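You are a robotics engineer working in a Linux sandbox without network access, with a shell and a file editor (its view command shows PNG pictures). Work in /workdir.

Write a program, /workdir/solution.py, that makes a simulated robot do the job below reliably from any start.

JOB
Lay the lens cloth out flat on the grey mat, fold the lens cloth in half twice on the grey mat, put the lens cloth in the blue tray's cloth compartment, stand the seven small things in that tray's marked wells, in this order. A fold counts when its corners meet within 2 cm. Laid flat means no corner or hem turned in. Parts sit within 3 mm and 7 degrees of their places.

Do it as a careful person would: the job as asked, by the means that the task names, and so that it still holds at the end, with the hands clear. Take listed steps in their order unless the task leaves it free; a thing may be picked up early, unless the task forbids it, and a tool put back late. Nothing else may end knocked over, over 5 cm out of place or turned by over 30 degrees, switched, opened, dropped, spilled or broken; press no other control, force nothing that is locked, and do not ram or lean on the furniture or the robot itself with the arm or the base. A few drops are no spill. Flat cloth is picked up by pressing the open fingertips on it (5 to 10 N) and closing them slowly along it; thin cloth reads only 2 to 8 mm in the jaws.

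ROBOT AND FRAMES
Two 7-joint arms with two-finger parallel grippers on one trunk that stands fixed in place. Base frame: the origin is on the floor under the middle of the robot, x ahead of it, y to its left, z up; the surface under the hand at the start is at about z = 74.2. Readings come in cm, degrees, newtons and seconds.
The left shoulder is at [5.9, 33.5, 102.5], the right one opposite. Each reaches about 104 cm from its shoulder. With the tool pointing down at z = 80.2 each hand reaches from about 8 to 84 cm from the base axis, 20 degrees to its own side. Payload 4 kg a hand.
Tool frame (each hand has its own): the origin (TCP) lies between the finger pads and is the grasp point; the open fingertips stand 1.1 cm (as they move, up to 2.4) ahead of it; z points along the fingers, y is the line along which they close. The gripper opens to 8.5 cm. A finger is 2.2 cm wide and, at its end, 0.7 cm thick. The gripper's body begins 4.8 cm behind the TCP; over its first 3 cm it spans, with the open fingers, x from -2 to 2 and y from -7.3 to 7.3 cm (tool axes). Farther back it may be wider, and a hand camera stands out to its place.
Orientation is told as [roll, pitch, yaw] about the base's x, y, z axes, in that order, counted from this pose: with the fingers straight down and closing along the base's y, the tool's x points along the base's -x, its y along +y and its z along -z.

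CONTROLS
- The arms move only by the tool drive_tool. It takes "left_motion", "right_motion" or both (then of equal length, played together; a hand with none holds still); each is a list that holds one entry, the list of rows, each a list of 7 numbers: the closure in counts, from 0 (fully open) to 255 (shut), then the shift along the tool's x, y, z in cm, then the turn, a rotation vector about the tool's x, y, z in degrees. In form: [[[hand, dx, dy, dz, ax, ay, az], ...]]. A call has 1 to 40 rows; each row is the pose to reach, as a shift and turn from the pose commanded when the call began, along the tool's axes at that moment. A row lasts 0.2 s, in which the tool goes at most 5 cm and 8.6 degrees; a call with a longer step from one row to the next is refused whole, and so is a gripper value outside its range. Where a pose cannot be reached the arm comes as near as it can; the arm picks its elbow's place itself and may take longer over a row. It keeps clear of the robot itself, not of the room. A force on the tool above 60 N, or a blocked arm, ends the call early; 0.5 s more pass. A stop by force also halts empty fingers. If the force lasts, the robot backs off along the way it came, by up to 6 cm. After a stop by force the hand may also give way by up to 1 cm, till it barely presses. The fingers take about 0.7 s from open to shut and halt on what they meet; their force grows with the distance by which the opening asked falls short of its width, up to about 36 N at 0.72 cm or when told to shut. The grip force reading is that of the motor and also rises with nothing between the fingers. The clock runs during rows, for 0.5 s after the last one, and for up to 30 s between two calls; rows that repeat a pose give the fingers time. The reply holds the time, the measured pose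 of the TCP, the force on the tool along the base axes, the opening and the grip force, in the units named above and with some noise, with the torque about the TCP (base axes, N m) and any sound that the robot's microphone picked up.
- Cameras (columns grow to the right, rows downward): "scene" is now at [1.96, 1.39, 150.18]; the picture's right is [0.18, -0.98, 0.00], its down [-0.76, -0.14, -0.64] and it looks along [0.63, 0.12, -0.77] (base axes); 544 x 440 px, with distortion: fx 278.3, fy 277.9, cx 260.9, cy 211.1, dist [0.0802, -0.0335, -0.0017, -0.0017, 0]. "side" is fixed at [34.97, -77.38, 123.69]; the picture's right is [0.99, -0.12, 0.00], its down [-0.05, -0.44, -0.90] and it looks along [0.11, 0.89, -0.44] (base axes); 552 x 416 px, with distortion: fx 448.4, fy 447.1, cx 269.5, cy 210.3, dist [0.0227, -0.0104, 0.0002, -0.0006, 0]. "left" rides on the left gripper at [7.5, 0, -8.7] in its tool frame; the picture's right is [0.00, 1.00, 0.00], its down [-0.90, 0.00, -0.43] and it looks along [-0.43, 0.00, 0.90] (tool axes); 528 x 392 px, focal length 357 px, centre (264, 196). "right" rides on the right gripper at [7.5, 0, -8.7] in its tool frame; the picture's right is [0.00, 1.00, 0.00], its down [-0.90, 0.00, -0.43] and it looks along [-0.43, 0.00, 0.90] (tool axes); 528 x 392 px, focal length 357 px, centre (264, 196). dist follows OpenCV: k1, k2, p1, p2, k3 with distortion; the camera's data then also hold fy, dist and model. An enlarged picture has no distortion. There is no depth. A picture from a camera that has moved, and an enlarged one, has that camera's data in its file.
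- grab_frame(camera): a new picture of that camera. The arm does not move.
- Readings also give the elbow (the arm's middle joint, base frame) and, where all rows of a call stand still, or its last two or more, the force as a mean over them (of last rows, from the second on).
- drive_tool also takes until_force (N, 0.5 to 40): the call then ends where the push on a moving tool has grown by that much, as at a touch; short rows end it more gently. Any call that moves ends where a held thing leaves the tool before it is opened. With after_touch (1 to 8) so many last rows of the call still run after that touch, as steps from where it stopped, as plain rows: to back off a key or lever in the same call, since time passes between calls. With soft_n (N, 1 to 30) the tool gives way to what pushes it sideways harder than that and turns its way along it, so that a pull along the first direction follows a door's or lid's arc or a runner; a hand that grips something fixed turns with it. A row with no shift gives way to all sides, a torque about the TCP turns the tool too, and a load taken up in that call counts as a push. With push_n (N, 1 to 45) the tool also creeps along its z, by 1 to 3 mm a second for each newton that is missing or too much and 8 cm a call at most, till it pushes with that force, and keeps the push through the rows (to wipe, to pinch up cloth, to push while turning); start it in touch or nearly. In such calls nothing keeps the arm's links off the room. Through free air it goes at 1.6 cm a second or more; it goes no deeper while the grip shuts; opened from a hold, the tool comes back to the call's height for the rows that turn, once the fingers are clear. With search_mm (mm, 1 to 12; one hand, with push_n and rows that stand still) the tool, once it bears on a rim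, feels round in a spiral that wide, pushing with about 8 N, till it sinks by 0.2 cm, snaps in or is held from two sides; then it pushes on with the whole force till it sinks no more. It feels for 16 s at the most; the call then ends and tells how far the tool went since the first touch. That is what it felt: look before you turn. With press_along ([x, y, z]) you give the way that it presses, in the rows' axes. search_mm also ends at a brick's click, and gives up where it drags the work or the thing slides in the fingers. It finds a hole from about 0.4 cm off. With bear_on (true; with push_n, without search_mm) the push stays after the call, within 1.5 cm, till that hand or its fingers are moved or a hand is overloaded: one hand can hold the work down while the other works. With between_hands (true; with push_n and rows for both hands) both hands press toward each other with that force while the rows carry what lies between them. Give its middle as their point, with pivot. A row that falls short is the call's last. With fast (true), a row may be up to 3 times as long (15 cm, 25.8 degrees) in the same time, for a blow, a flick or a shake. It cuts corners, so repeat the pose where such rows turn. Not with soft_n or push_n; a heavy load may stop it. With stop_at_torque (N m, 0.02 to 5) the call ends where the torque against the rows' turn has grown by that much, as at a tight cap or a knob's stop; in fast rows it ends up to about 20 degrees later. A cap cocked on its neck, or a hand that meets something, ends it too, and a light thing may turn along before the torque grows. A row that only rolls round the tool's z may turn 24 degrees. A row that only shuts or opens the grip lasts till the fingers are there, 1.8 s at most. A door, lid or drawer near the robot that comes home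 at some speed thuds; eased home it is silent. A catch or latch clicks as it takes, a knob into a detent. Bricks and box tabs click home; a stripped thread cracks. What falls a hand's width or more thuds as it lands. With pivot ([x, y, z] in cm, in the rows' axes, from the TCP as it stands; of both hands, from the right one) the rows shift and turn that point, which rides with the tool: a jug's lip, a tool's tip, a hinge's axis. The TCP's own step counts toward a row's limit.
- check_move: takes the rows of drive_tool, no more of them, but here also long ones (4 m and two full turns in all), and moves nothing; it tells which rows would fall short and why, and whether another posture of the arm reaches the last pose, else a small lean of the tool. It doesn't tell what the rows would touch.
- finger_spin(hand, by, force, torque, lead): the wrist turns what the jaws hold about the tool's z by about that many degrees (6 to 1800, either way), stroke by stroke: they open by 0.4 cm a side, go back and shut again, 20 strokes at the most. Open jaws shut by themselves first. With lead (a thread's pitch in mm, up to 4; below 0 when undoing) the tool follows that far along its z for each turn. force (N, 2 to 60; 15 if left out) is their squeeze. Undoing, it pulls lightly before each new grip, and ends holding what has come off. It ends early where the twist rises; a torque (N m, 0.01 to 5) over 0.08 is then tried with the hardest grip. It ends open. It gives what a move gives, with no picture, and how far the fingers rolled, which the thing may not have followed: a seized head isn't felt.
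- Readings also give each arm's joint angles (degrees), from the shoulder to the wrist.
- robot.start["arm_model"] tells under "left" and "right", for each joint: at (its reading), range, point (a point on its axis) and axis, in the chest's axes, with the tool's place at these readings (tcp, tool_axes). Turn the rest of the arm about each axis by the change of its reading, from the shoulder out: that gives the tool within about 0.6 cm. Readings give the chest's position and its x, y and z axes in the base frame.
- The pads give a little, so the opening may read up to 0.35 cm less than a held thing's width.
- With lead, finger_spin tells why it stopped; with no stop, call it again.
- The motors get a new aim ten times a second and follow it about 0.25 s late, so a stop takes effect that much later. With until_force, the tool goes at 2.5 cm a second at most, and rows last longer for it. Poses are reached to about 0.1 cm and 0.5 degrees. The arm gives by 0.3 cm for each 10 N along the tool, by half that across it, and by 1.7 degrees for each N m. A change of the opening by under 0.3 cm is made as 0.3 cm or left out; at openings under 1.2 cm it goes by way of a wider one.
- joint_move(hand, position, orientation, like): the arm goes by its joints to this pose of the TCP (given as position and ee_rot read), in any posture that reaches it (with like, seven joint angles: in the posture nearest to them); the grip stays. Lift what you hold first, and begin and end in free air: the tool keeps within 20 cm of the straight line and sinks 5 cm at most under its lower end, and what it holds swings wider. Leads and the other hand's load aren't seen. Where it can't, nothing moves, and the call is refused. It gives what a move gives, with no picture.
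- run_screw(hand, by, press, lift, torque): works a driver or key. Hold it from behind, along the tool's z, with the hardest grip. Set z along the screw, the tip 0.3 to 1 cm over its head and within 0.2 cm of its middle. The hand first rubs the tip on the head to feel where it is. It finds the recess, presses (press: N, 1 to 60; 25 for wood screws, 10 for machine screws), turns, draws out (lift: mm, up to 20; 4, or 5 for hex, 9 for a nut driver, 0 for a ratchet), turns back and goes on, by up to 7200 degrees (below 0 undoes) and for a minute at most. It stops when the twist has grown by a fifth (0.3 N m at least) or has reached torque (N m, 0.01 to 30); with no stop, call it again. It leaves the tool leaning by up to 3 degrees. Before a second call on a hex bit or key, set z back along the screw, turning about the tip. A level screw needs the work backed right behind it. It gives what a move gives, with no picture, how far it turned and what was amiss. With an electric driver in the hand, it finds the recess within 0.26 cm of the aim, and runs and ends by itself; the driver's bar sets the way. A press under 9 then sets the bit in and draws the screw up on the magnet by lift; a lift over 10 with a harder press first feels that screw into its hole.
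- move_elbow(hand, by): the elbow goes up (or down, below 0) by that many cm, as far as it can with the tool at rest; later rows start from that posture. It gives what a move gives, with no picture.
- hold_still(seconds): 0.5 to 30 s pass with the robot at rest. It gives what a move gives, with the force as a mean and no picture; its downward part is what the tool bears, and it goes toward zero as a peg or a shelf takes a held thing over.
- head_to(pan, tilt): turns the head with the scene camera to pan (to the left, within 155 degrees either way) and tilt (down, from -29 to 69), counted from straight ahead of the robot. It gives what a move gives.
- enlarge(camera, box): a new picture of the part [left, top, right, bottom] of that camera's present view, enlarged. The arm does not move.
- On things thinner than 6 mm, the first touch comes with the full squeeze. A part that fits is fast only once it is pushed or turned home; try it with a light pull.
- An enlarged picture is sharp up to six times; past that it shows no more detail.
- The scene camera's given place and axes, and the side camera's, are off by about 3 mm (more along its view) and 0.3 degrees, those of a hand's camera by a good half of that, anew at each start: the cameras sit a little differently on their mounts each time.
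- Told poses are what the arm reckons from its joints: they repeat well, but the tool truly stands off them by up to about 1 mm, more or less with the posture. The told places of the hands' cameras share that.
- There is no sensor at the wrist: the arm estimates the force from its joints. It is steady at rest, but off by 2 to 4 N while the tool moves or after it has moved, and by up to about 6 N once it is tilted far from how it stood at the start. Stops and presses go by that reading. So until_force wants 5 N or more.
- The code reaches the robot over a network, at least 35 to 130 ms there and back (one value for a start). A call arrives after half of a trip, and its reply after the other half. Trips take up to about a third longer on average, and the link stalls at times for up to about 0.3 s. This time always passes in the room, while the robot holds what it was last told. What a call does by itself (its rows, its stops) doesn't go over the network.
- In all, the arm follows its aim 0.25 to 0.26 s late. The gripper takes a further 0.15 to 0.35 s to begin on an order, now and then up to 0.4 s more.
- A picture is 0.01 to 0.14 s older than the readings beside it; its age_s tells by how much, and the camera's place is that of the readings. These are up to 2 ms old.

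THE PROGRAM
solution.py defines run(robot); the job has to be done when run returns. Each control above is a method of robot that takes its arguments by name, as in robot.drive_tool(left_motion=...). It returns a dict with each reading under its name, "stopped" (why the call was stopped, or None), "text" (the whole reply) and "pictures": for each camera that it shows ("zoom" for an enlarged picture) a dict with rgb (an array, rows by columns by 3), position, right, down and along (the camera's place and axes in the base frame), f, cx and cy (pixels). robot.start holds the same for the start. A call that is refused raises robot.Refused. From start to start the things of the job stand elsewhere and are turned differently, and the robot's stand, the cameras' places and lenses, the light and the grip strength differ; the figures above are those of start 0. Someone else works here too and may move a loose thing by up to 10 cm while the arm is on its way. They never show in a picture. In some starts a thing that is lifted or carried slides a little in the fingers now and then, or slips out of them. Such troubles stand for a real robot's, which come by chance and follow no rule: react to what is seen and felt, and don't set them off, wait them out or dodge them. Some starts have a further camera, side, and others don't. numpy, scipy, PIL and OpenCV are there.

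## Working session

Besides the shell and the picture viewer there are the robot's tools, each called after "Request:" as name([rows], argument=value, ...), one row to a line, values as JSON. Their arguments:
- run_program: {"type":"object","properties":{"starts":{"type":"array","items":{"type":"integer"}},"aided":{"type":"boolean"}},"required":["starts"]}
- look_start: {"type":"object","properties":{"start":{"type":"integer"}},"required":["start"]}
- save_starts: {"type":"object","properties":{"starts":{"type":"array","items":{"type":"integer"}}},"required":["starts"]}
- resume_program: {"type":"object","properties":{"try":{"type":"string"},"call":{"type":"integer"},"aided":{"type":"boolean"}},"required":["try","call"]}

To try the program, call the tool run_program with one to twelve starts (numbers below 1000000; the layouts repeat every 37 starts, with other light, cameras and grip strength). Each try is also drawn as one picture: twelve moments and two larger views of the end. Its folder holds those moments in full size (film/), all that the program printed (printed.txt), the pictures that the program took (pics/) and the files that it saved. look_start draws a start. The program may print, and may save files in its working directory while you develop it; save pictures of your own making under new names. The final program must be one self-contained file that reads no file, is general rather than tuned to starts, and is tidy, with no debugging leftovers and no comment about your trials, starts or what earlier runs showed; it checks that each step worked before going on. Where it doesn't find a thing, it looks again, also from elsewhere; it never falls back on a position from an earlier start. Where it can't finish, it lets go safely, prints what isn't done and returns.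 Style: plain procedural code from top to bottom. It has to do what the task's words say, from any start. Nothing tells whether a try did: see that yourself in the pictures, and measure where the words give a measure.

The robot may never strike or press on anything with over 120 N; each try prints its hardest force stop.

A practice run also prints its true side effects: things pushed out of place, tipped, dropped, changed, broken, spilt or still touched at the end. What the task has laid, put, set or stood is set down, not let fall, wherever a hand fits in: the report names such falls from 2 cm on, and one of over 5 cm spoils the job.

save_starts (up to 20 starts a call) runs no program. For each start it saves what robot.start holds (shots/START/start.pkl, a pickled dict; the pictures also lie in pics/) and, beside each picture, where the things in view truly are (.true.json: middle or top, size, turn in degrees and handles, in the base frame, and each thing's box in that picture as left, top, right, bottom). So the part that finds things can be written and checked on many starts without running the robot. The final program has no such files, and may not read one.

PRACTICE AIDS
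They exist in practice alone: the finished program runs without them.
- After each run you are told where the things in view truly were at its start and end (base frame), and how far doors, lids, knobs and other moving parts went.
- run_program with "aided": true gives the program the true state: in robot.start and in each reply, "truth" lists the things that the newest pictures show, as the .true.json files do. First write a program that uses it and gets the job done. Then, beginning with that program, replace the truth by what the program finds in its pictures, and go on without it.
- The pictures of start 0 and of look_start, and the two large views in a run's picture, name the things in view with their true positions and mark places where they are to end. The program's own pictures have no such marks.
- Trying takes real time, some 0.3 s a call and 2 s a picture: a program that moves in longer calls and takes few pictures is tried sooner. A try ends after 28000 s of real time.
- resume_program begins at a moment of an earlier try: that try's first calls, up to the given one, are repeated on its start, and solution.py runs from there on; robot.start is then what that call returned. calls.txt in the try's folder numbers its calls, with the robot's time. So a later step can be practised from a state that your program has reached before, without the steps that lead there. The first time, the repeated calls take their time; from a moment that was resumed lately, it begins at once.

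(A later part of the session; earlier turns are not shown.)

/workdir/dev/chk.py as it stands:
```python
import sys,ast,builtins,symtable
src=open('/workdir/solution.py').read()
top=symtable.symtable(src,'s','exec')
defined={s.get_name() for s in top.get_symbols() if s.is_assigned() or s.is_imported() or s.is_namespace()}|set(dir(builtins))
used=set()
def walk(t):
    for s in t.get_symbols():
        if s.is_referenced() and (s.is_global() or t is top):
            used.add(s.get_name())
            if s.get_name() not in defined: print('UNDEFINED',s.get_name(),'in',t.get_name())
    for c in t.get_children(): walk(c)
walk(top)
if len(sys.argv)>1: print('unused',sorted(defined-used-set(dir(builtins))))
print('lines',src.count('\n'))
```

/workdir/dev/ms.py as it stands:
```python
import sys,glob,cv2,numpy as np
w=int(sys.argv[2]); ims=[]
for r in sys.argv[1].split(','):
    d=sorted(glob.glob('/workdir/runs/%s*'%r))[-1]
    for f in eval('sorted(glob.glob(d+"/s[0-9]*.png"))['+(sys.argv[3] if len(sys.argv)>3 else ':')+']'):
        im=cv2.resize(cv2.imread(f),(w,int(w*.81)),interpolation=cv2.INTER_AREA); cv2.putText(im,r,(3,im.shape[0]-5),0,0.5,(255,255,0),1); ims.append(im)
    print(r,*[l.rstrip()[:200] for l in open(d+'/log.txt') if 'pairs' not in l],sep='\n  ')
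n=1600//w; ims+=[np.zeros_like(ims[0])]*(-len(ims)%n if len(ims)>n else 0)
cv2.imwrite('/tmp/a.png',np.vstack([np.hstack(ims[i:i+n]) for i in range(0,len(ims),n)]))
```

Request:
resume_program(try="066_start40", call=124, aided=true)

```text
start 40: the program ran to its end; ended at 325 s after 31 calls; force stops 0; side effects: none; picture: runs/072_start40/film.png
truly, at the start (base frame, cm): lens cloth middle [67.0, 28.2, 75.9], its own corners [[61.4, 36.9, 74.1], [68.5, 30.5, 74.1], [72.9, 15.4, 74.1], [63.7, 25.0, 76.2]], 20% lying open; grey mat top [51.5, -5.5, 74.2], turned -90.0 degrees; blue tray's cloth compartment top [44.8, -37.5, 74.4], turned -90.0 degrees; air blower middle [49.9, 32.1, 79.2], turned -85.0 degrees; lens fluid bottle middle [42.6, 27.9, 78.6], turned -23.0 degrees; swab tube middle [37.2, 18.6, 78.5], turned -102.0 degrees; pen torch middle [35.2, 23.0, 78.1], turned -118.0 degrees; lens brush middle [44.2, 23.0, 78.4], turned -74.0 degrees; cover glass box middle [48.1, 17.1, 76.5], turned -14.0 degrees; cover glass box middle [37.0, 38.6, 76.5], turned 97.0 degrees
truly, at the end (base frame, cm): lens cloth middle [45.3, -4.9, 74.9], its own corners [[38.4, -1.9, 74.3], [38.4, -2.2, 74.3], [38.8, 5.1, 74.3], [38.3, 4.5, 74.5]], 29% lying open; grey mat top [51.5, -5.5, 74.2], turned -90.0 degrees; blue tray's cloth compartment top [44.8, -37.5, 74.4], turned -90.0 degrees; air blower middle [49.9, 32.1, 79.2], turned -85.0 degrees; lens fluid bottle middle [42.6, 27.9, 78.6], turned -23.0 degrees; swab tube middle [37.2, 18.6, 78.5], turned -102.0 degrees; pen torch middle [35.2, 23.0, 78.1], turned -118.0 degrees; lens brush middle [44.2, 23.0, 78.4], turned -74.0 degrees; cover glass box middle [48.1, 17.1,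 76.5], turned -14.0 degrees; cover glass box middle [37.0, 38.6, 76.5], turned 97.0 degrees; lens care tray middle [50.0, -37.5, 75.7], turned -90.0 degrees
```

```bash
cd /workdir; cat > dev/l.sh <<'E'
d=$(ls -d /workdir/runs/* | tail -${1:-1}); for x in $d; do echo $x; grep -v " see " $x/log.txt | sed -E 's/ t=[0-9]+ rt=/ /; s/ 3D [0-9.]+//; s/ P [0-9.]+ [0-9.]+//' | cut -c1-200; cat $x/printed.txt | tail -5; done; python3 /workdir/dev/ms.py $(basename $x) ${2:-400} > /dev/null
E
sh dev/l.sh
```

```text
/workdir/runs/072_start40
   settle right
scoop r 287.1 [41.11, -4.43, 76.67] -90 [4. 0.] F [-6.2, -0.3, 7.4] w 0.61 3.9 
#13 73 hem w [2.96, 0.61] [-13.3 -12.8] [[0.0,0.0,0.0],[0.0,-0.7,0.0],[0.3,28.4,0.0],[-0.1,27.5,0.0]] XY 29.1 top 76.8
#15 89 hem up w [2.96, 0.36] [-13.3 -12.8] [[0.0,0.0,0.0],[0.1,-0.7,0.0],[0.3,28.2,0.0],[-0.2,27.3,0.0]] XY 28.9 top 77.4
scoop l 303.1 [49.94, -4.8, 76.68] -270 [-4. -0.] F [4.6, -0.7, 6.5] w 0.21 32.7 
#20 165 crease w [0.21, 0.36] [-12.9 -12.7] [[0.0,0.0,0.0],[0.1,-0.8,0.0],[-0.1,28.1,0.0],[-0.6,27.2,0.0]] XY 28.9 top 77.4
#22 193 hung w [0.21, 0.36] [-13.8  -3.1] [[0.0,0.0,7.9],[0.1,-0.4,7.6],[0.0,7.0,7.6],[0.3,8.1,8.3]] XY 8.5 top 93.2
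#23 195 hung w [0.21, 0.36] [-13.8  -3.1] [[0.0,0.0,7.9],[0.2,-0.3,7.6],[0.0,7.1,7.6],[0.3,8.1,8.3]] XY 8.4 top 93.2
#25 234 laid w [0.21, 0.36] [-13.1   3.3] [[0.0,0.0,0.0],[0.0,0.3,0.0],[0.4,7.2,0.0],[-0.1,6.6,0.0]] XY 7.2 top 77.4
#31 261 end w [3.0, 3.04] [-13.1   3.3] [[0.0,0.0,0.0],[0.0,0.3,0.0],[0.4,7.3,0.0],[-0.1,6.7,0.2]] XY 7.3 top 77.1
```

View /tmp/a.png

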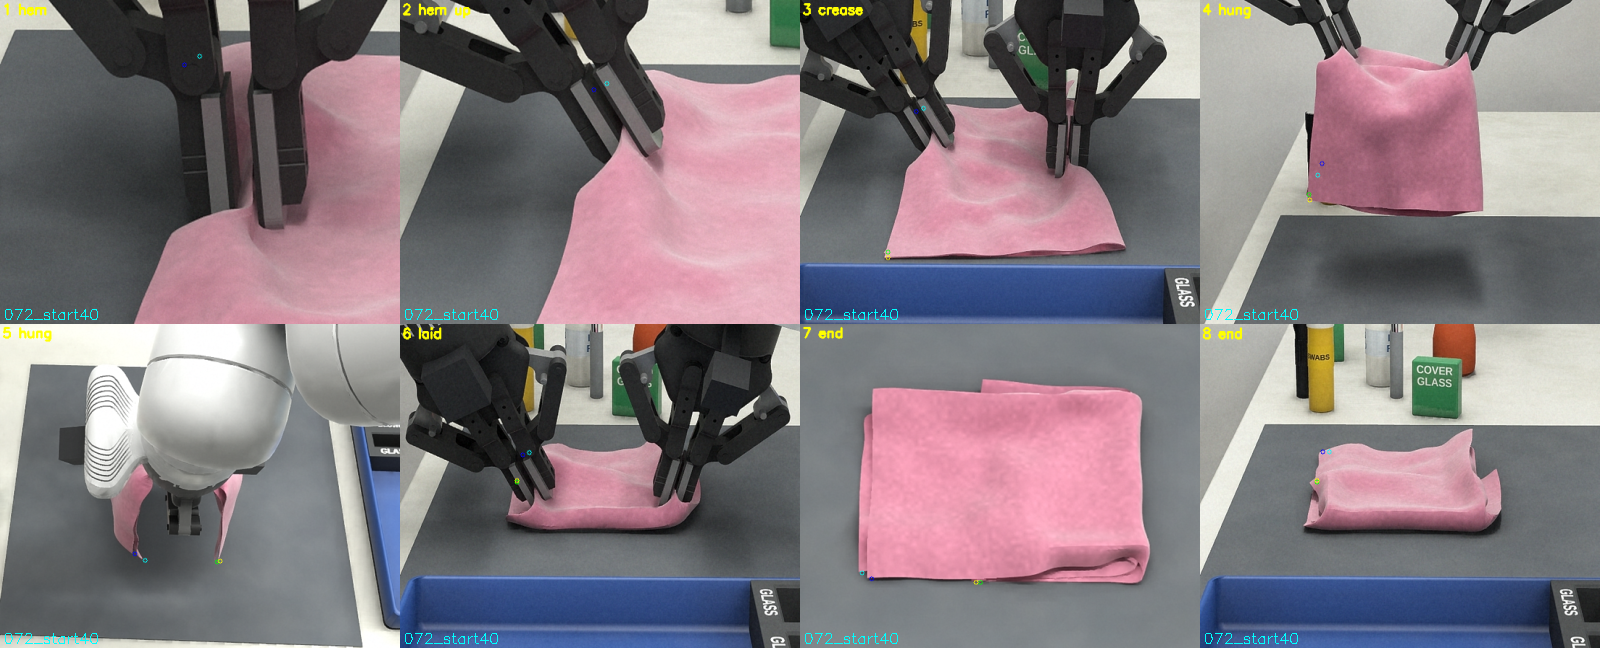

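```bash
cd /workdir; wc -l dev/{base,cam,bench,see,things,cloth,fold,main}.py; cat dev/mk.sh; cat dev/base.py dev/cam.py dev/bench.py
```

```text
  243 dev/base.py
   86 dev/cam.py
  159 dev/bench.py
  291 dev/see.py
  217 dev/things.py
  387 dev/cloth.py
  284 dev/fold.py
   55 dev/main.py
 1722 total
cd /workdir; F=""; for f in "$@"; do F="$F dev/$f.py"; done; cat dev/base.py dev/cam.py dev/bench.py $F > solution.py; python3 dev/chk.py
import itertools
import math
import re

import cv2
import numpy as np
from scipy import ndimage, optimize
from scipy.spatial.transform import Rotation as Rot

HANDS = ("left", "right")
CAMERAS = ("left", "right", "scene")
OTHER = {"left": "right", "right": "left"}
SIDE = {"left": 1, "right": -1}
SHOULDER = {"left": np.array([6.0, 33.0, 102.5]), "right": np.array([6.0, -33.0, 102.5])}
UPPER_ARM, FOREARM, WRIST_TO_TCP = 42.08, 31.43, 30.95
ARM_SPAN = (25.0, 71.0)
WRIST_SWING = 160.0
FULL_OPENING = 8.53
TABLE_TOP = 74.0
MAT_TOP = 74.2
MAT_HALF = 19.0
WHITE_OVER_MAT = np.array([2.22, 2.14, 1.99])
CLOTH_SIDE = 30.0
CELL = 0.2
PINCH_OPENING = 5.5
UP = np.array([0.0, 0.0, 1.0])
S = {}


# ---------------------------------------------------------------- geometry

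def vec(*parts):
    return np.concatenate([np.ravel(p) for p in parts]).astype(float)


def norm(v):
    return float(np.linalg.norm(v))


def unit(v):
    return np.asarray(v, float) / (norm(v) + 1e-12)


def heading(v):
    return math.degrees(math.atan2(v[1], v[0]))


def toward(degrees):
    return vec(math.cos(math.radians(degrees)), math.sin(math.radians(degrees)))


def left_of(v):
    return vec(-v[1], v[0])


def wrap(degrees, period=360.0):
    return (degrees + period / 2) % period - period / 2


def tool_axes(yaw, lean=(0.0, 0.0)):
    """Tool axes for a yaw and a lean (a level vector in degrees: where the fingers point)."""
    tilt = Rot.from_rotvec([lean[1], -lean[0], 0.0], degrees=True)
    return (tilt * Rot.from_euler("z", yaw, degrees=True)).as_matrix() @ np.diag([-1.0, 1.0, -1.0])


def angle_between(a, b):
    return math.degrees(math.acos(np.clip((np.trace(a.T @ b) - 1) / 2, -1, 1)))


# ---------------------------------------------------------------- arms

def note(reply):
    S["now"] = reply
    return reply


def pos(hand):
    return vec(S["now"][hand + "_position"])


def axes(hand):
    return Rot.from_euler("xyz", S["now"][hand + "_ee_rot"], degrees=True).as_matrix() @ tool_axes(0)


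def width(hand):
    return S["now"][hand + "_grip_width"]


def bearing(hand, p):
    return heading(p[:2] - SHOULDER[hand][:2])


def attitude(hand):
    """Present yaw (unwound as the wrist joint stands) and lean."""
    R = axes(hand)
    lean = unit(R[:2, 2]) * math.degrees(math.acos(np.clip(-R[2, 2], -1, 1)))
    yaw = heading(-(tool_axes(0) @ tool_axes(0, lean).T @ R)[:, 0])
    wrist = S["now"][hand + "_joint angles"][6]
    expected = bearing(hand, pos(hand)) - 180 + (wrist if hand == "right" else -wrist)
    return expected + wrap(yaw - expected), lean


def wrist_yaw(hand, p, yaw):
    """The same yaw, unwound into the wrist's range at p."""
    middle = bearing(hand, p) - 180
    return middle + wrap(yaw - middle)


def swing(hand, p, yaw):
    """How far the wrist is turned from the middle of its range."""
    return yaw - bearing(hand, p) + 180


def wrist_place(p, lean):
    a = math.radians(norm(lean))
    return p - WRIST_TO_TCP * vec(math.sin(a) * unit(lean), -math.cos(a))


def arm_points(hand, p, lean):
    """Points along the forearm and the hand, with the elbow up."""
    wrist = wrist_place(p, lean_to_reach(hand, p, lean))
    out, span = unit(wrist - SHOULDER[hand]), norm(wrist - SHOULDER[hand])
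    along = (UPPER_ARM ** 2 - FOREARM ** 2 + span ** 2) / (2 * span)
    elbow = SHOULDER[hand] + along * out + math.sqrt(max(UPPER_ARM ** 2 - along ** 2, 0)) * unit(UP - out[2] * out)
    return np.r_[np.linspace(elbow, wrist, 8), np.linspace(wrist, 0.75 * p + 0.25 * wrist, 8)]


def arms_apart(plans):
    """The least distance between the two arms' middle lines at their planned places on the bench."""
    a, b = (arm_points(h, vec(plans[h]["xy"], 76.5), plans[h]["lean"]) for h in HANDS)
    return np.linalg.norm(a[:, None] - b, axis=-1).min()


def overreach(hand, p, lean):
    """By how much the wrist would be too far from the shoulder (above 0) or too near it (below 0)."""
    span = norm(wrist_place(p, lean) - SHOULDER[hand])
    return span - np.clip(span, *ARM_SPAN)


def lean_to_reach(hand, p, lean=(0.0, 0.0)):
    """The lean, with as much more of it to or from the shoulder as the arm needs to get to p."""
    lean = vec(lean)
    sign = np.sign(overreach(hand, p, lean))
    if not sign:
        return lean
    out, least, most = sign * toward(bearing(hand, p)), 0.0, max(80 - norm(lean), 1.0)
    for _ in range(11):
        more = (least + most) / 2
        least, most = (more, most) if sign * overreach(hand, p, lean + more * out) > 0 else (least, more)
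    return lean + most * out


def counts(opening):
    return float(np.clip(255 * (1 - opening / FULL_OPENING), 0, 255))


def play(paths, **options):
    """Plays rows given per hand as (position, axes, opening) in the base frame."""
    first, total = 0, len(next(iter(paths.values())))
    while first < total:
        gap = max(max(norm(path[first][0] - pos(h)) / 4.7, angle_between(path[first][1], axes(h)) / 8.2)
                  for h, path in paths.items())
        lead = min(int(gap), 20)
        motions = {}
        for hand, path in paths.items():
            p0, R0 = pos(hand), axes(hand)
            rows = [vec(counts(g), R0.T @ (p - p0), Rot.from_matrix(R0.T @ R).as_rotvec(degrees=True))
                    for p, R, g in path[first:first + 40 - lead]]
            rows = [vec(rows[0][0], rows[0][1:] * (k + 1) / (lead + 1)) for k in range(lead)] + rows
            motions[hand + "_motion"] = [[row.tolist() for row in rows]]
            S["opening"][hand] = FULL_OPENING * (1 - rows[-1][0] / 255)
        stopped = note(S["robot"].drive_tool(**motions, **options))["stopped"] or ""
        if stopped and "left the tool" not in stopped:
            return stopped
        row = re.search(r"row (\d+)", stopped)
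        first += max(int(row.group(1)) - lead, 1) if row else 40 - lead
    return None


def move(routes, step=4.5, turn=7.8, rest=0, **options):
    """Moves hands together through waypoints: dicts with any of p, yaw, lean, opening, step."""
    at = {h: dict(zip(("yaw", "lean"), attitude(h)), p=pos(h), opening=S["opening"][h]) for h in routes}
    paths = {h: [] for h in routes}

    def between(h, a, b, t):
        p = a["p"] + t * (b["p"] - a["p"])
        lean = lean_to_reach(h, p, a["lean"] + t * (b["lean"] - a["lean"]))
        return p, tool_axes(a["yaw"] + t * (b["yaw"] - a["yaw"]), lean), b["opening"]

    for ways in zip(*routes.values()):
        to = {h: {**at[h], "step": step, **way} for h, way in zip(routes, ways)}
        ts = np.linspace(0, 1, 41)
        effort = np.zeros(40)
        for h in routes:
            to[h]["p"], to[h]["lean"] = vec(to[h]["p"]), vec(to[h]["lean"])
            poses = [between(h, at[h], to[h], t) for t in ts]
            effort = np.maximum(effort, [max(norm(b[0] - a[0]) / to[h]["step"], angle_between(a[1], b[1]) / turn, 1e-6)
                                         for a, b in zip(poses, poses[1:])])
        done = vec(0, np.cumsum(effort))
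        for t in np.interp(np.linspace(0, done[-1], math.ceil(done[-1]) + 1)[1:], done, ts):
            for h in routes:
                paths[h].append(between(h, at[h], to[h], t))
        at = to
    return play({h: path + [path[-1]] * rest for h, path in paths.items()}, **options)


def go(hand, *ways, **options):
    return move({hand: ways}, **options)


def begin(robot):
    S.update(robot=robot, now=robot.start, opening={h: FULL_OPENING for h in HANDS},
             eye=vec(robot.start["pictures"]["scene"]["position"][:2]), gaze=vec(0, 0), mount=np.zeros(6),
             white={camera: 200.0 for camera in CAMERAS}, loose=[], stowed=[])


def settle_posture(hand, p, yaw):
    """Goes by the joints to an upright, elbow-up posture."""
    side = 1 if hand == "right" else -1
    b = bearing(hand, p)
    like = [side * b, 20, 0, 85, 0, 75, side * wrap(yaw - b + 180)]
    try:
        note(S["robot"].joint_move(hand=hand, position=p.tolist(), orientation=[0, 0, wrap(yaw)], like=like))
    except S["robot"].Refused:
        note(S["robot"].move_elbow(hand=hand, by=20))


def tip_ahead(opening):
    """How far the fingertips stand ahead of the TCP."""
    return 2.4 - 5.7 * (0.9945 - math.sqrt(1 - (opening / 11.4 - 0.1045) ** 2))


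def gripper_gap(p, R, opening, balls):
    """The least gap between the gripper at a pose and balls given as rows of x, y, z, radius."""
    if not len(balls):
        return 99.0
    half = opening / 2
    boxes = np.array([[-1.1, 1.1, half + 0.8, -2.0, 2.4], [-1.9, 1.9, min(half + 3.2, 7.3), -4.8, -1.5],
                      [-2.0, 2.0, 7.3, -7.8, -4.8], [-4.5, 4.5, 4.5, -35.0, -7.8], [0.0, 9.2, 2.5, -11.0, -7.0]])
    x, y, z = ((balls[:, :3] - p) @ R).T[:, :, None]
    outside = np.maximum([np.maximum(boxes[:, 0] - x, x - boxes[:, 1]), abs(y) - boxes[:, 2],
                          np.maximum(boxes[:, 3] - z, z - boxes[:, 4])], 0)
    return float((np.linalg.norm(outside, axis=0) - balls[:, 3:]).min())


# ---------------------------------------------------------------- cameras

def lens(pic):
    K = np.array([[pic["f"], 0, pic["cx"]], [0, pic.get("fy", pic["f"]), pic["cy"]], [0, 0, 1.0]])
    return K, np.asarray(pic.get("dist", np.zeros(5)), float)


def frame_of(pic):
    return np.array([pic["right"], pic["down"], pic["along"]], float)


def project(pic, points):
    """Pixel places (column, row) of points in the base frame."""
    q = (np.asarray(points, float) - pic["position"]) @ frame_of(pic).T
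    depth = np.maximum(q[..., 2], 1e-3)
    x, y = q[..., 0] / depth, q[..., 1] / depth
    K, (k1, k2, p1, p2, k3) = lens(pic)
    r2 = np.minimum(x * x + y * y, 2.0)
    radial = 1 + r2 * (k1 + r2 * (k2 + r2 * k3))
    x, y = x * radial + 2 * p1 * x * y + p2 * (r2 + 2 * x * x), y * radial + p1 * (r2 + 2 * y * y) + 2 * p2 * x * y
    return np.stack([K[0, 0] * x + K[0, 2] - 0.5, K[1, 1] * y + K[1, 2] - 0.5], -1)


def rays(pic, pixels):
    pixels = np.asarray(pixels, float)
    flat = cv2.undistortPoints(pixels.reshape(-1, 1, 2) + 0.5, *lens(pic)).reshape(-1, 2)
    d = np.c_[flat, np.ones(len(flat))] @ frame_of(pic)
    return (d / np.linalg.norm(d, axis=1, keepdims=True)).reshape(pixels.shape[:-1] + (3,))


def on_level(pic, pixels, z):
    """Where the pixels' rays meet the height z."""
    d = rays(pic, pixels)
    return (pic["position"] + d * (z - pic["position"][2]) / np.minimum(d[..., 2:], -1e-3))[..., :2]


def level_grid(centre, half, z, cell):
    """Points of a level square, laid out as seen from above with x up and y to the left."""
    steps = np.arange(half, -half - cell / 2, -cell)
    x, y = np.meshgrid(centre[0] + steps, centre[1] + steps, indexing="ij")
    return np.stack([x, y, np.full_like(x, z)], -1)


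def sample(pic, image, points, outside=0):
    uv = project(pic, points).astype(np.float32)
    return cv2.remap(image, uv[..., 0], uv[..., 1], cv2.INTER_LINEAR, borderValue=outside)


def remounted(pic, mount):
    """The picture with its camera shifted (cm) and turned (degrees) along the camera's own axes."""
    frame = frame_of(pic)
    right, down, along = Rot.from_rotvec(mount[3:], degrees=True).as_matrix().T @ frame
    return {**pic, "position": pic["position"] + mount[:3] @ frame, "right": right, "down": down, "along": along}


def corrected(pic, camera):
    """The picture with its camera's true place and with "tone": its colours as shares of the table's white."""
    tone = (pic["rgb"] / S["white"][camera]).astype(np.float32)
    return {**remounted(pic, S["mount"] * (camera == "scene")), "tone": tone}


def photo(camera):
    return corrected(S["robot"].grab_frame(camera=camera)["pictures"][camera], camera)


def zoom(camera, pic, points):
    """An enlarged picture that holds the given points; pic is the camera's present whole view."""
    size = vec(pic["rgb"].shape[1::-1])
    uv = project(pic, np.reshape(points, (-1, 3)))
    half = min(max(np.ptp(uv, axis=0) / size), 1.0) * size / 2
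    middle = np.clip((uv.min(0) + uv.max(0)) / 2, half, size - half)
    reply = S["robot"].enlarge(camera=camera, box=vec(middle - half, middle + half).tolist())
    return corrected(reply["pictures"]["zoom"], camera)


def pinkness(pic):
    r, g, b = np.moveaxis(cv2.GaussianBlur(pic["tone"], (0, 0), 0.8), -1, 0)
    return np.minimum((r - g) / 0.34, (b - g) / 0.11) / (r + 0.05)


def largest(mask):
    """The largest connected part of a mask, without its specks."""
    labels, count = ndimage.label(ndimage.binary_opening(mask, np.ones((2, 2))))
    return labels == 1 + np.argmax(np.bincount(labels.ravel(), minlength=2)[1:])


# ---------------------------------------------------------------- the bench

def on_bench(x, y):
    """Base place of a point given from the mat's middle: x away from the robot, y to its left."""
    return S["mat"] + x * toward(S["yaw"]) + y * toward(S["yaw"] + 90)


def from_bench(p):
    d = np.asarray(p)[..., :2] - S["mat"]
    return np.stack([d @ toward(S["yaw"]), d @ toward(S["yaw"] + 90)], -1)


def rough_mat(pic):
    """Middle and turn of the dark square within a light border, or None."""
    grid = level_grid((50, -15), 80, MAT_TOP, 0.5)
    rgb = sample(pic, pic["rgb"], grid).astype(np.float32)
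    white = np.percentile(rgb.min(-1), 95)
    light = (rgb.min(-1) > 0.65 * white).astype(np.float32)
    grey = ((rgb.max(-1) < 0.6 * white) & (rgb.min(-1) > 0.6 * rgb.max(-1))).astype(np.float32)
    offsets = level_grid((0, 0), 31, 0, 0.5)[..., :2]
    best = (0.0, None, None)
    for yaw in range(-45, 45, 3):
        out = np.maximum(abs(offsets @ toward(yaw)), abs(offsets @ toward(yaw + 90))) - MAT_HALF
        inside, border = (out < -0.5).astype(np.float32), ((out > 0.5) & (out < 2.5)).astype(np.float32)
        score = cv2.filter2D(grey, -1, inside / inside.sum()) * cv2.filter2D(light, -1, border / border.sum())
        if score.max() > best[0]:
            best = (score.max(), grid[np.unravel_index(score.argmax(), score.shape)][:2], yaw)
    return best[1:] if best[0] > 0.4 else None


def mat_edges(pic, middle, yaw, span):
    """Points on the mat's edges in a picture, with each one's side (0 to 3)."""
    light = pic["rgb"].astype(np.float32).min(-1)
    across = np.linspace(-span, span, 61)
    points, sides = [], []
    for side in range(4):
        out = toward(yaw + 90 * side)
        for along in np.arange(-18, 18.1, 0.5):
            line = middle + along * left_of(out) + (MAT_HALF + across[:, None]) * out
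            profile = sample(pic, light, np.c_[line, np.full(61, MAT_TOP)][None], np.nan)[0]
            dark, bright = profile[:6].mean(), profile[-6:].mean()
            if bright > 1.8 * dark and np.ptp(profile) < 1.25 * (bright - dark):
                share = np.clip((profile - dark) / (bright - dark), 0, 1).mean()
                points.append(middle + along * left_of(out) + (MAT_HALF + span * (1 - 2 * share)) * out)
                sides.append(side)
    return np.reshape(points, (-1, 2)), np.array(sides)


def edge_misses(points, sides, middle, yaw):
    turn = np.radians(yaw + 90 * sides)
    return ((points - middle) * np.c_[np.cos(turn), np.sin(turn)]).sum(1) - MAT_HALF


def fit_mat(pic, middle, yaw):
    for span in (2.0, 1.0):
        points, sides = mat_edges(pic, middle, yaw, span)
        if len(points) < 80:
            return None
        fit = optimize.least_squares(lambda v: edge_misses(points, sides, v[:2], v[2]), vec(middle, yaw),
                                     loss="soft_l1", f_scale=0.1).x
        middle, yaw = fit[:2], fit[2]
    return middle, yaw


def within_reach(hand, xy, nearest, farthest):
    d = xy - SHOULDER[hand][:2]
    return SHOULDER[hand][:2] + unit(d) * np.clip(norm(d), nearest, farthest)


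def parking(hand):
    aside = np.clip(40 - SIDE[hand] * S["mat"][1], 48, 60) if len(S["hands"]) > 1 else 48
    return vec(within_reach(hand, on_bench(0, aside * SIDE[hand]), 36, 56), 108)


def park(*hands):
    """Takes hands up and out of the scene camera's view of the work."""
    routes = {}
    for h in hands or S["hands"]:
        p = parking(h)
        routes[h] = [dict(p=vec(pos(h)[:2], max(pos(h)[2], 96))),
                     dict(p=p, yaw=bearing(h, p) - 180 + 60 * SIDE[h], lean=(0, 0))]
    if move(routes):
        for h in 2 * list(routes):
            go(h, dict(p=vec(within_reach(h, pos(h)[:2], 30, norm(pos(h) - SHOULDER[h]) - 12), pos(h)[2] + 4)))
            go(h, routes[h][1])
    for h, (_, place) in routes.items():
        aside = (S["now"][h + "_elbow"] - SHOULDER[h])[:2] @ toward(bearing(h, pos(h)) + 90)
        if abs(aside) > 7 or norm(pos(h) - place["p"]) > 3:
            settle_posture(h, place["p"], place["yaw"])


def turn_head(xy):
    """Turns the head toward a place on the bench and notes its view."""
    d = vec(xy) - S["eye"]
    if norm(d - S["gaze"]) > 0.5:
        note(S["robot"].head_to(pan=heading(d), tilt=min(math.degrees(math.atan2(76, norm(d))), 68)))
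    S.update(gaze=d, scene=photo("scene"))


def hand_view(hand, target, height, yaw):
    """A picture of the target from the hand's camera, that high above it."""
    p = vec(target[:2] + (7.5 - 0.27 * height) * toward(yaw), target[2] + height - 8.7)
    go(hand, dict(p=p, yaw=wrist_yaw(hand, p, yaw), lean=(0, 0), opening=FULL_OPENING), rest=2)
    return photo(hand)


def find_bench():
    """Finds the mat, clears the view and corrects the scene camera on the mat's edges."""
    for aim in (None, (50, 0), (40, -40), (40, 40)):
        if aim:
            turn_head(aim)
        found = rough_mat(photo("scene"))
        if found:
            break
    else:
        return False
    S["mat"], turn = found
    S["yaw"] = heading(S["mat"]) + wrap(turn - heading(S["mat"]), 90)
    S["hands"] = [h for h in HANDS if norm(S["mat"] - SHOULDER[h][:2]) < 88]
    for h in S["hands"]:
        settle_posture(h, parking(h), bearing(h, parking(h)) - 180 + 60 * SIDE[h])
    turn_head(on_bench(0, 8))
    found = rough_mat(S["scene"])
    found = found and fit_mat(S["scene"], *found)
    if not found:
        return False
    S["mat"], S["yaw"] = found[0], S["yaw"] + wrap(found[1] - S["yaw"], 90)
    views = [("scene", zoom("scene", S["scene"], level_grid(S["mat"], 23, MAT_TOP, 23)))]
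    for h in S["hands"]:
        corner = min((on_bench(x, 15 * SIDE[h]) for x in (-15, 15)),
                     key=lambda c: abs(norm(c - SHOULDER[h][:2]) - 46))
        go(h, dict(p=vec(corner, 102)))
        views += [(h, hand_view(h, vec(corner, MAT_TOP), 34, bearing(h, corner) + turn)) for turn in (90, -90)]
        park(h)
    calibrate(views)
    return True


def calibrate(views):
    """Notes each camera's white, and fits the mat's pose and the scene camera's mount to the mat's edges."""
    for camera, pic in views:
        tones = sample(pic, pic["rgb"].astype(np.float32), level_grid(S["mat"], 17, MAT_TOP, 0.5), (np.nan,) * 3)
        S["white"][camera] = np.nanmedian(tones, axis=(0, 1)) * WHITE_OVER_MAT
    for span in (2.0, 0.8):
        seen = []
        for camera, pic in views:
            fixed = remounted(pic, S["mount"] * (camera == "scene"))
            points, sides = mat_edges(fixed, S["mat"], S["yaw"], span)
            if len(points):
                seen.append((camera == "scene", pic, project(fixed, np.c_[points, [MAT_TOP] * len(points)]), sides))

        def misses(v):
            return vec(*[edge_misses(on_level(remounted(pic, v[3:] * free), uv, MAT_TOP), sides, v[:2], v[2])
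                         for free, pic, uv, sides in seen], v[3:])

        fit = optimize.least_squares(misses, vec(S["mat"], S["yaw"], S["mount"]), loss="soft_l1", f_scale=0.3).x
        S.update(mat=fit[:2], yaw=fit[2], mount=fit[3:])
```

```bash
cd /workdir; cat dev/fold.py
```

```text
# ---------------------------------------------------------------- the cloth: folding it

FOLD_OPENING = 6.6


def outline_beyond(cloth, spot, out):
    """The outline's outermost point on the line through spot along out."""
    near = cloth["outline"][abs((cloth["outline"] - spot) @ left_of(out)) < 1.2]
    return spot + ((near - spot) @ out).max() * out


def edge_of(cloth, side):
    """The middle of one side of the outline (a sign along the bench's x or y), and the way out of it."""
    frame = frame_round(cloth)
    out = unit(side_middle(frame, vec(side)) - side_middle(frame, -vec(side)))
    tips = [cloth["outline"][np.argmax(cloth["outline"] @ (out + sign * left_of(out)))] for sign in (1, -1)]
    return outline_beyond(cloth, np.mean(tips, axis=0), out), out


def has_size(cloth, deep, wide):
    """Whether the cloth fills a rectangle of about that size along the bench's x and y."""
    if cloth is None:
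        return False
    more = frame_size(cloth) - (deep, wide)
    return -1.6 < more.min() and more.max() < 2.4 and cloth["share"] * CLOTH_SIDE ** 2 > 0.88 * deep * wide


def lay_doubled(ends, way, leans, tilt):
    """Lays the cloth that hangs doubled from both hands down along way, the fold last, and lets it go."""
    def stop(h, back, z, share):
        p = vec(ends[h] - back * way, z)
        return dict(p=p, step=2.2, lean=leans[h] - share * tilt * way, yaw=easy_yaw(h, p, attitude(h)[0]))

    move({h: [stop(h, 20, 92, 0)] for h in HANDS}, rest=3)
    move({h: [stop(h, *point) for point in ((19, 89.5, 0.2), (13, 85.5, 0.5), (7, 81.5, 0.8), (3, 78.7, 1), (0, 77.4, 1))]
          for h in HANDS})
    move({h: [dict(opening=3.0)] for h in HANDS}, rest=3)
    move({h: [dict(p=pos(h) - 5 * axes(h)[:, 2], step=1.5), dict(p=pos(h) - 5 * axes(h)[:, 2] + 8 * UP)] for h in HANDS})


def fold_once(cloth):
    """Lifts the cloth by the middles of its side hems and lays it down doubled, with its hems toward the robot."""
    edges = {h: edge_of(cloth, (0, SIDE[h])) for h in HANDS}
    spots = {h: edge - 1.5 * out for h, (edge, out) in edges.items()}
    across = unit(spots["left"] - spots["right"])
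    plans = {h: plan_pinch(h, spots[h], heading(across) + 90, spots[OTHER[h]]) for h in HANDS}
    if len(pinch(plans, FOLD_OPENING)) < 2:
        return let_go(HANDS)
    move({h: [dict(p=vec(spots[h], 92), lean=(0, 0), step=2)] for h in HANDS})
    move({h: [dict(p=pos(h) + vec(2.5 * SIDE[h] * across, 0), step=0.4)] for h in HANDS}, until_force=5)
    half = norm(pos("left") - pos("right")) / 2 - 0.2
    x, y = np.clip(51 - S["mat"][0], -2.0, 12), np.clip(-S["mat"][1] / 4, -1.0, 2.5)
    lay_doubled({h: on_bench(x, y + SIDE[h] * half) for h in HANDS}, toward(S["yaw"]), {h: vec(0, 0) for h in HANDS}, 25)


def edge_marks(light, inside, slope):
    """From 0 to 1: how plainly the edge of a layer shows, running slantwise to the side of slope."""
    def rate(blur, order):
        return ndimage.gaussian_filter(light, blur, order=(order, 0))

    plainness = 0
    for raw, degrees in itertools.product((rate(1.2, 2), rate(1.2, 1) - rate(4, 1)), range(20, 71, 10)):
        end = np.round(12 * toward(slope * degrees)).astype(int)
        line = cv2.line(np.zeros((25, 25)), (12 - end).tolist(), (12 + end).tolist(), 1)
        along = cv2.filter2D(raw, -1, line)
        plainness = np.maximum(plainness, along / (np.median(abs(along[inside])) + 1e-9))
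    return np.clip(plainness / 6 - 0.9, 0, 1)


def read_corner(pic, corner, inward):
    """The top layer's corner, where the two innermost edges meet, and the tips of the outline; None if unseen."""
    depth, across = np.meshgrid(np.arange(-4, 7, 0.04), np.arange(-6, 6, 0.04), indexing="ij")
    grid = corner + depth[..., None] * vec(inward, 0) + across[..., None] * vec(left_of(inward), 0)
    pink = sample(pic, pinkness(pic), grid, np.nan)
    cloth, unseen = ndimage.binary_fill_holes(largest(pink > 0.5)), np.isnan(pink)
    if cloth.sum() < 5000:
        return None
    light = np.log(sample(pic, pic["tone"].sum(-1), grid) + 0.02)
    light = light[tuple(ndimage.distance_transform_edt(unseen, return_distances=False, return_indices=True))]
    border, totals = cloth & ~ndimage.binary_erosion(cloth | unseen, iterations=3, border_value=1), []
    for slope in (-1, 1):
        marks = np.maximum(edge_marks(light, ndimage.binary_erosion(cloth, iterations=5), slope) * cloth, border)
        deeper = ndimage.maximum_filter1d(np.roll(marks, -7, 0) * (depth < 6.5), 100, axis=0, origin=-50, mode="constant")
        total = (marks - 0.8 * deeper - (~cloth & ~unseen))[:, ::2][:, ::-slope]
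        for k in range(1, total.shape[1]):
            total[:, k] += 0.96 * ndimage.maximum_filter1d(np.roll(total[:, k - 1], -1), 4, origin=-2, mode="constant")
        totals.append(total[:, ::-slope])
    score = np.minimum(*totals) + 0.3 * sum(totals)
    top = grid[:, ::2][np.unravel_index(score.argmax(), score.shape)][:2] - 0.15 * inward
    bends, rim = cv2.approxPolyDP(contour_of(cloth), 3, True)[:, 0], ndimage.binary_dilation(unseen, iterations=4)
    tips = [grid[b[1], b[0], :2] for a, b, c in zip(np.roll(bends, 1, 0), bends, np.roll(bends, -1, 0))
            if wrap(heading(b - a) - heading(c - b)) > 50 and unit(unit(b - a) + unit(b - c))[1] < -0.6 and not rim[b[1], b[0]]]
    return (top, tips) if tips else None


def look_down(hand, eye, way):
    """A picture from the hand's camera as it stands over eye and looks down and along way."""
    yaw = easy_yaw(hand, eye, wrist_yaw(hand, eye + 7.5 * way, heading(way)))
    p = vec(eye + 7.5 * toward(yaw), 88)
    rise(hand, 88)
    go(hand, dict(p=p, yaw=easy_yaw(hand, p, yaw), lean=(0, 0), opening=FULL_OPENING), rest=2)
    return photo(hand)


def see_corner(hand, corner, inward):
    """Looks into a corner of the folded cloth from outside."""
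    pic = look_down(hand, corner[:2] - 12 * inward, inward)
    return read_corner(zoom(hand, pic, level_grid(corner[:2] + 2.5 * inward, 4.5, corner[2], 9)), corner, inward)


def outermost(cloth, way):
    return cloth["outline"][np.argmax(cloth["outline"] @ way)]


def square_up(cloth):
    """Strokes the upper half's corners onto the lower one's; gives the places of both pairs if they meet."""
    todo, pairs, gaps, strokes = list(HANDS), {}, {}, 0
    while todo:
        hand = todo.pop(0)
        inward = toward(S["yaw"] - 45 * SIDE[hand])
        seen = see_corner(hand, vec(outermost(cloth, -inward), MAT_TOP + 0.25), inward)
        if not seen:
            return None
        top, lower = seen[0], max(seen[1], key=lambda tip: norm(tip - seen[0]))
        pairs[hand], gaps[hand] = (top + lower) / 2, norm(lower - top)
        if gaps[hand] > 0.7 + 0.15 * strokes and strokes < 4:
            stroke([hand], top + 3 * inward, lower - top, MAT_TOP + 0.02)
            todo, strokes = [hand, OTHER[hand]], strokes + 1
    return pairs if max(gaps.values()) < 1.6 else None


def edge_plan(hand, spot, inward, pitch):
    """The pose that sets the outer corners of both fingertips on spot, leaning inward by as much of pitch as is in reach."""
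    def plan(degrees):
        a = math.radians(degrees)
        p = vec(spot + (1.05 * math.cos(a) - tip_ahead(FOLD_OPENING) * math.sin(a)) * inward, press_height(FOLD_OPENING, degrees))
        return dict(p=p, xy=p[:2], yaw=wrist_yaw(hand, p, heading(inward)), lean=degrees * inward, pitch=degrees)

    return min(map(plan, range(-4, 31)), key=lambda q: abs(q["pitch"] - pitch) + 9 * abs(overreach(hand, q["p"], q["lean"])))


def stand_over(hand, plan, height):
    go(hand, dict(p=plan["p"] + height * UP, yaw=plan["yaw"], lean=plan["lean"], step=2), rest=1)


def darkest_line(dark):
    """Per column, the row of the smooth line that gathers most of dark; and how far it stands out from other lines."""
    ahead, behind = dark.copy(), dark.copy()
    for k in range(1, dark.shape[1]):
        ahead[:, k] += ndimage.maximum_filter1d(ahead[:, k - 1], 7)
        behind[:, -1 - k] += ndimage.maximum_filter1d(behind[:, -k], 7)
    through = ahead + behind - dark
    return through.argmax(0), (through.max() / dark.shape[1]) / (1.5 * np.median(abs(dark)))


def see_hems(hand, hem, inward):
    """Looks into the doubled cloth's open side; gives, for both fingertips, the outline's place and the upper hem's depth."""
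    along, depth = np.arange(-6, 6, 0.05) + 0.025, np.arange(-2.5, 2.5, 0.03)
    line = np.c_[hem + along[:, None] * left_of(inward), np.full(len(along), MAT_TOP + 0.15)]
    pic = zoom(hand, photo(hand), [line[[0, -1]] + vec(d * inward, 0) for d in (-2, 4)])
    outline = depth[np.argmax(sample(pic, pinkness(pic), line + depth[:, None, None] * vec(inward, 0)) > 0.5, axis=0)]
    line += ndimage.gaussian_filter1d(outline, 5, mode="nearest")[:, None] * vec(inward, 0)
    light = np.log(sample(pic, pic["tone"].sum(-1), line + (depth[:, None, None] + 2.65) * vec(inward, 0)) + 0.02)
    dark = ndimage.gaussian_filter1d(light.reshape(len(depth), -1, 10).mean(-1), 1.3, axis=0, order=2, mode="nearest")
    rows, strength = darkest_line(dark[4:110])
    return line[[47, 192], :2], (depth[rows[[4, 19]] + 4] + 2.65) * (strength > 2.2)


def bare_lower_hem(hand, hem, inward):
    """Rakes the upper hem's middle back till the lower one shows by a strip; gives the pose to pinch both, or None."""
    for _ in range(6):
        stand_over(hand, edge_plan(hand, hem + 1.5 * inward, inward, 22), 5)
        ends, margins = see_hems(hand, hem, inward)
        hem, inward = ends.mean(0), left_of(unit(ends[0] - ends[1]))
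        pitch = max(edge_plan(hand, hem, inward, 22)["pitch"], 10)
        bare = 0.32 / math.tan(math.radians(pitch))
        if margins.min() > bare + 0.15 and margins.mean() < bare + 1.0:
            upper = ends + margins[:, None] * inward
            return edge_plan(hand, upper.mean(0) - bare * inward, left_of(unit(upper[0] - upper[1])), pitch)
        shift = bare + 0.65 - margins.min() if margins.min() <= bare + 0.15 else bare + 0.3 - margins.mean()
        rake = edge_plan(hand, hem + (margins.max() + 1.0) * inward, inward, 0)
        stand_over(hand, rake, 1.2)
        slide(hand, rake["p"] - 0.1 * UP, shift * inward, 0.5)
    return None


def press_and_shut(plans):
    move({h: [dict(p=plan["p"] + 1.5 * UP, yaw=plan["yaw"], lean=plan["lean"], step=2), dict(p=plan["p"] + 0.15 * UP, step=1)]
          for h, plan in plans.items()}, rest=1)
    play({h: [(pos(h), axes(h), g) for g in (FOLD_OPENING,) * 4 + (0,)] for h in plans}, push_n=8)
    move({h: [dict(p=pos(h) + 0.3 * UP, step=1)] for h in plans})


def strain(plans):
    """How awkward it is for the hands to lift the doubled cloth by these pinches and to lay it down."""
    cost = 0.0
    for (hand, plan), (y, z) in itertools.product(plans.items(), ((0, 0), (15, 15), (-5, 0))):
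        p = plan["p"] + vec(y * toward(S["yaw"] + 90), z)
        cost += abs(overreach(hand, p, plan["lean"])) + max(abs(swing(hand, p, plan["yaw"])) - WRIST_SWING, 0) / 3
    return cost - sum(plan["pitch"] for plan in plans.values()) + 3 * max(19 - arms_apart(plans), 0)


def fold_again(cloth, pairs):
    """Lifts the doubled cloth by the middles of its hems and of its fold and lays it down in four, toward the tray."""
    middle, inward = (pairs["left"] + pairs["right"]) / 2, left_of(unit(pairs["right"] - pairs["left"]))
    hem, crease = outline_beyond(cloth, middle, -inward), outline_beyond(cloth, middle, inward) - 0.6 * inward
    options = {h: {h: edge_plan(h, hem, inward, 22), OTHER[h]: edge_plan(OTHER[h], crease, -inward, 18)} for h in HANDS}
    near = min(HANDS[::-1], key=lambda h: round(strain(options[h])))
    far, plans = OTHER[near], options[near]
    hover({near: plans[near]}, FOLD_OPENING)
    plans[near] = bare_lower_hem(near, hem, inward)
    if plans[near] is None:
        return
    plans[far]["p"][2] += 0.1
    hover({far: plans[far]}, FOLD_OPENING)
    press_and_shut(plans)
    spots, leans = {h: pos(h)[:2] for h in HANDS}, {h: plans[h]["lean"] for h in HANDS}
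    move({h: [dict(p=vec(spots[h], 81), lean=leans[h], step=1.2)] for h in HANDS}, rest=1)
    if len(holding(HANDS)) < 2:
        return let_go(HANDS)
    turn, middle = wrap(S["yaw"] - heading(spots[far] - spots[near])), (spots[far] + spots[near]) / 2
    spin, way = turned(turn)[:2, :2], toward(S["yaw"] - 90)
    spots, leans = {h: middle + spin @ (spots[h] - middle) for h in HANDS}, {h: spin @ leans[h] for h in HANDS}
    move({h: [dict(p=vec(spots[h], 92), yaw=attitude(h)[0] + turn, lean=leans[h], step=2)] for h in HANDS})
    lay_doubled({h: spots[h] + (5 - (middle - S["mat"]) @ way) * way for h in HANDS}, way, leans, 15)


def align_corners(cloth, floor, tolerance):
    """Strokes the four corners together where the folds say that they belong; tells whether they meet."""
    ahead, left = toward(S["yaw"]), toward(S["yaw"] + 90)
    hand, inward = "right", unit(ahead - left)
    pic = look_down(hand, cloth["middle"] + 13 * inward, -inward)
    cloth = cloth_in(pic, level_grid(cloth["middle"], 14, floor + 0.3, CELL))
    if cloth is None or not 0.17 < cloth["share"] < 0.32:
        return False
    corner, goal = outermost(cloth, -inward), None
    crease, fold = outline_beyond(cloth, corner - 2.5 * left, ahead), outline_beyond(cloth, corner + 3 * ahead, -left)
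    for strokes in range(5):
        seen = see_corner(hand, vec(corner, floor + 0.35), inward)
        if not seen:
            return False
        top, tips = seen
        if goal is None:
            goal = np.mean(tips, axis=0)
            goal = goal + max((crease - goal) @ ahead - 14.9, 0) * ahead - max((goal - fold) @ left - 14.8, 0) * left
        spread = max(norm(a - b) for a, b in itertools.combinations([top, goal, *tips], 2))
        report(top, tips, goal, spread)
        if spread < 1.25 or spread > 4.5 or strokes == 4:
            break
        stray = max([top, *tips], key=lambda tip: norm(tip - goal))
        if norm(stray - top) < 0.5:
            stroke([hand], top + 2.5 * inward, goal - top + 0.2 * unit(goal - top), floor + 0.16)
        else:
            stroke([hand], stray + 0.6 * inward, goal - stray + 0.4 * unit(goal - stray), floor - 0.03)
    return spread < tolerance


def scoop(hand, edge, inward):
    """Pins the folded cloth with one finger while the other sweeps its last fold up against it: all layers are held."""
    opening = 6.8
    xy = edge + (opening / 2 - 0.7) * inward
    yaw = min((wrist_yaw(hand, xy, heading(inward) + quarter) for quarter in (90, -90)), key=lambda y: abs(swing(hand, xy, y)))
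    hover({hand: dict(xy=xy, yaw=yaw, lean=4 * inward)}, opening)
    go(hand, dict(p=vec(xy, MAT_TOP + 0.4 + tip_ahead(opening)), step=1))
    gaps = vec([opening] * 3, np.linspace(opening, 1.5, 11), [1.5] * 3)
    play({hand: [(pos(hand) + vec((opening - g) / 2 * inward, 0), axes(hand), g * (k < 14)) for k, g in enumerate(gaps)]},
         push_n=8)


def carry_to_tray(cloth):
    """Takes the folded cloth by its last fold, trails it over the tray's wall and lays it in the compartment."""
    hand, (edge, out), way = "right", edge_of(cloth, (0, -1)), toward(S["tray"][2] - 90)
    scoop(hand, edge - 2.2 * left_of(out), -out)
    yaw = attitude(hand)[0] + wrap(heading(way) - heading(out))
    go(hand, dict(p=vec(pos(hand)[:2] + 2 * out, 80), lean=-10 * out, step=1.5), rest=1)
    if not holding([hand]):
        return let_go([hand])
    goal = in_tray(*COMPARTMENT) - 1.4 * left_of(way)
    path = ((-15, 83, 10), (-7, 83, 10), (-1, 81, 10), (3.8, 78.8, 15))
    go(hand, *[dict(p=vec(goal + s * way, z), yaw=yaw, lean=-lean * way, step=1.5) for s, z, lean in path], turn=5)
    go(hand, dict(opening=4), rest=3)
    go(hand, dict(p=pos(hand) - 4 * axes(hand)[:, 2], step=1.5), dict(p=pos(hand) + 10 * UP))
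```

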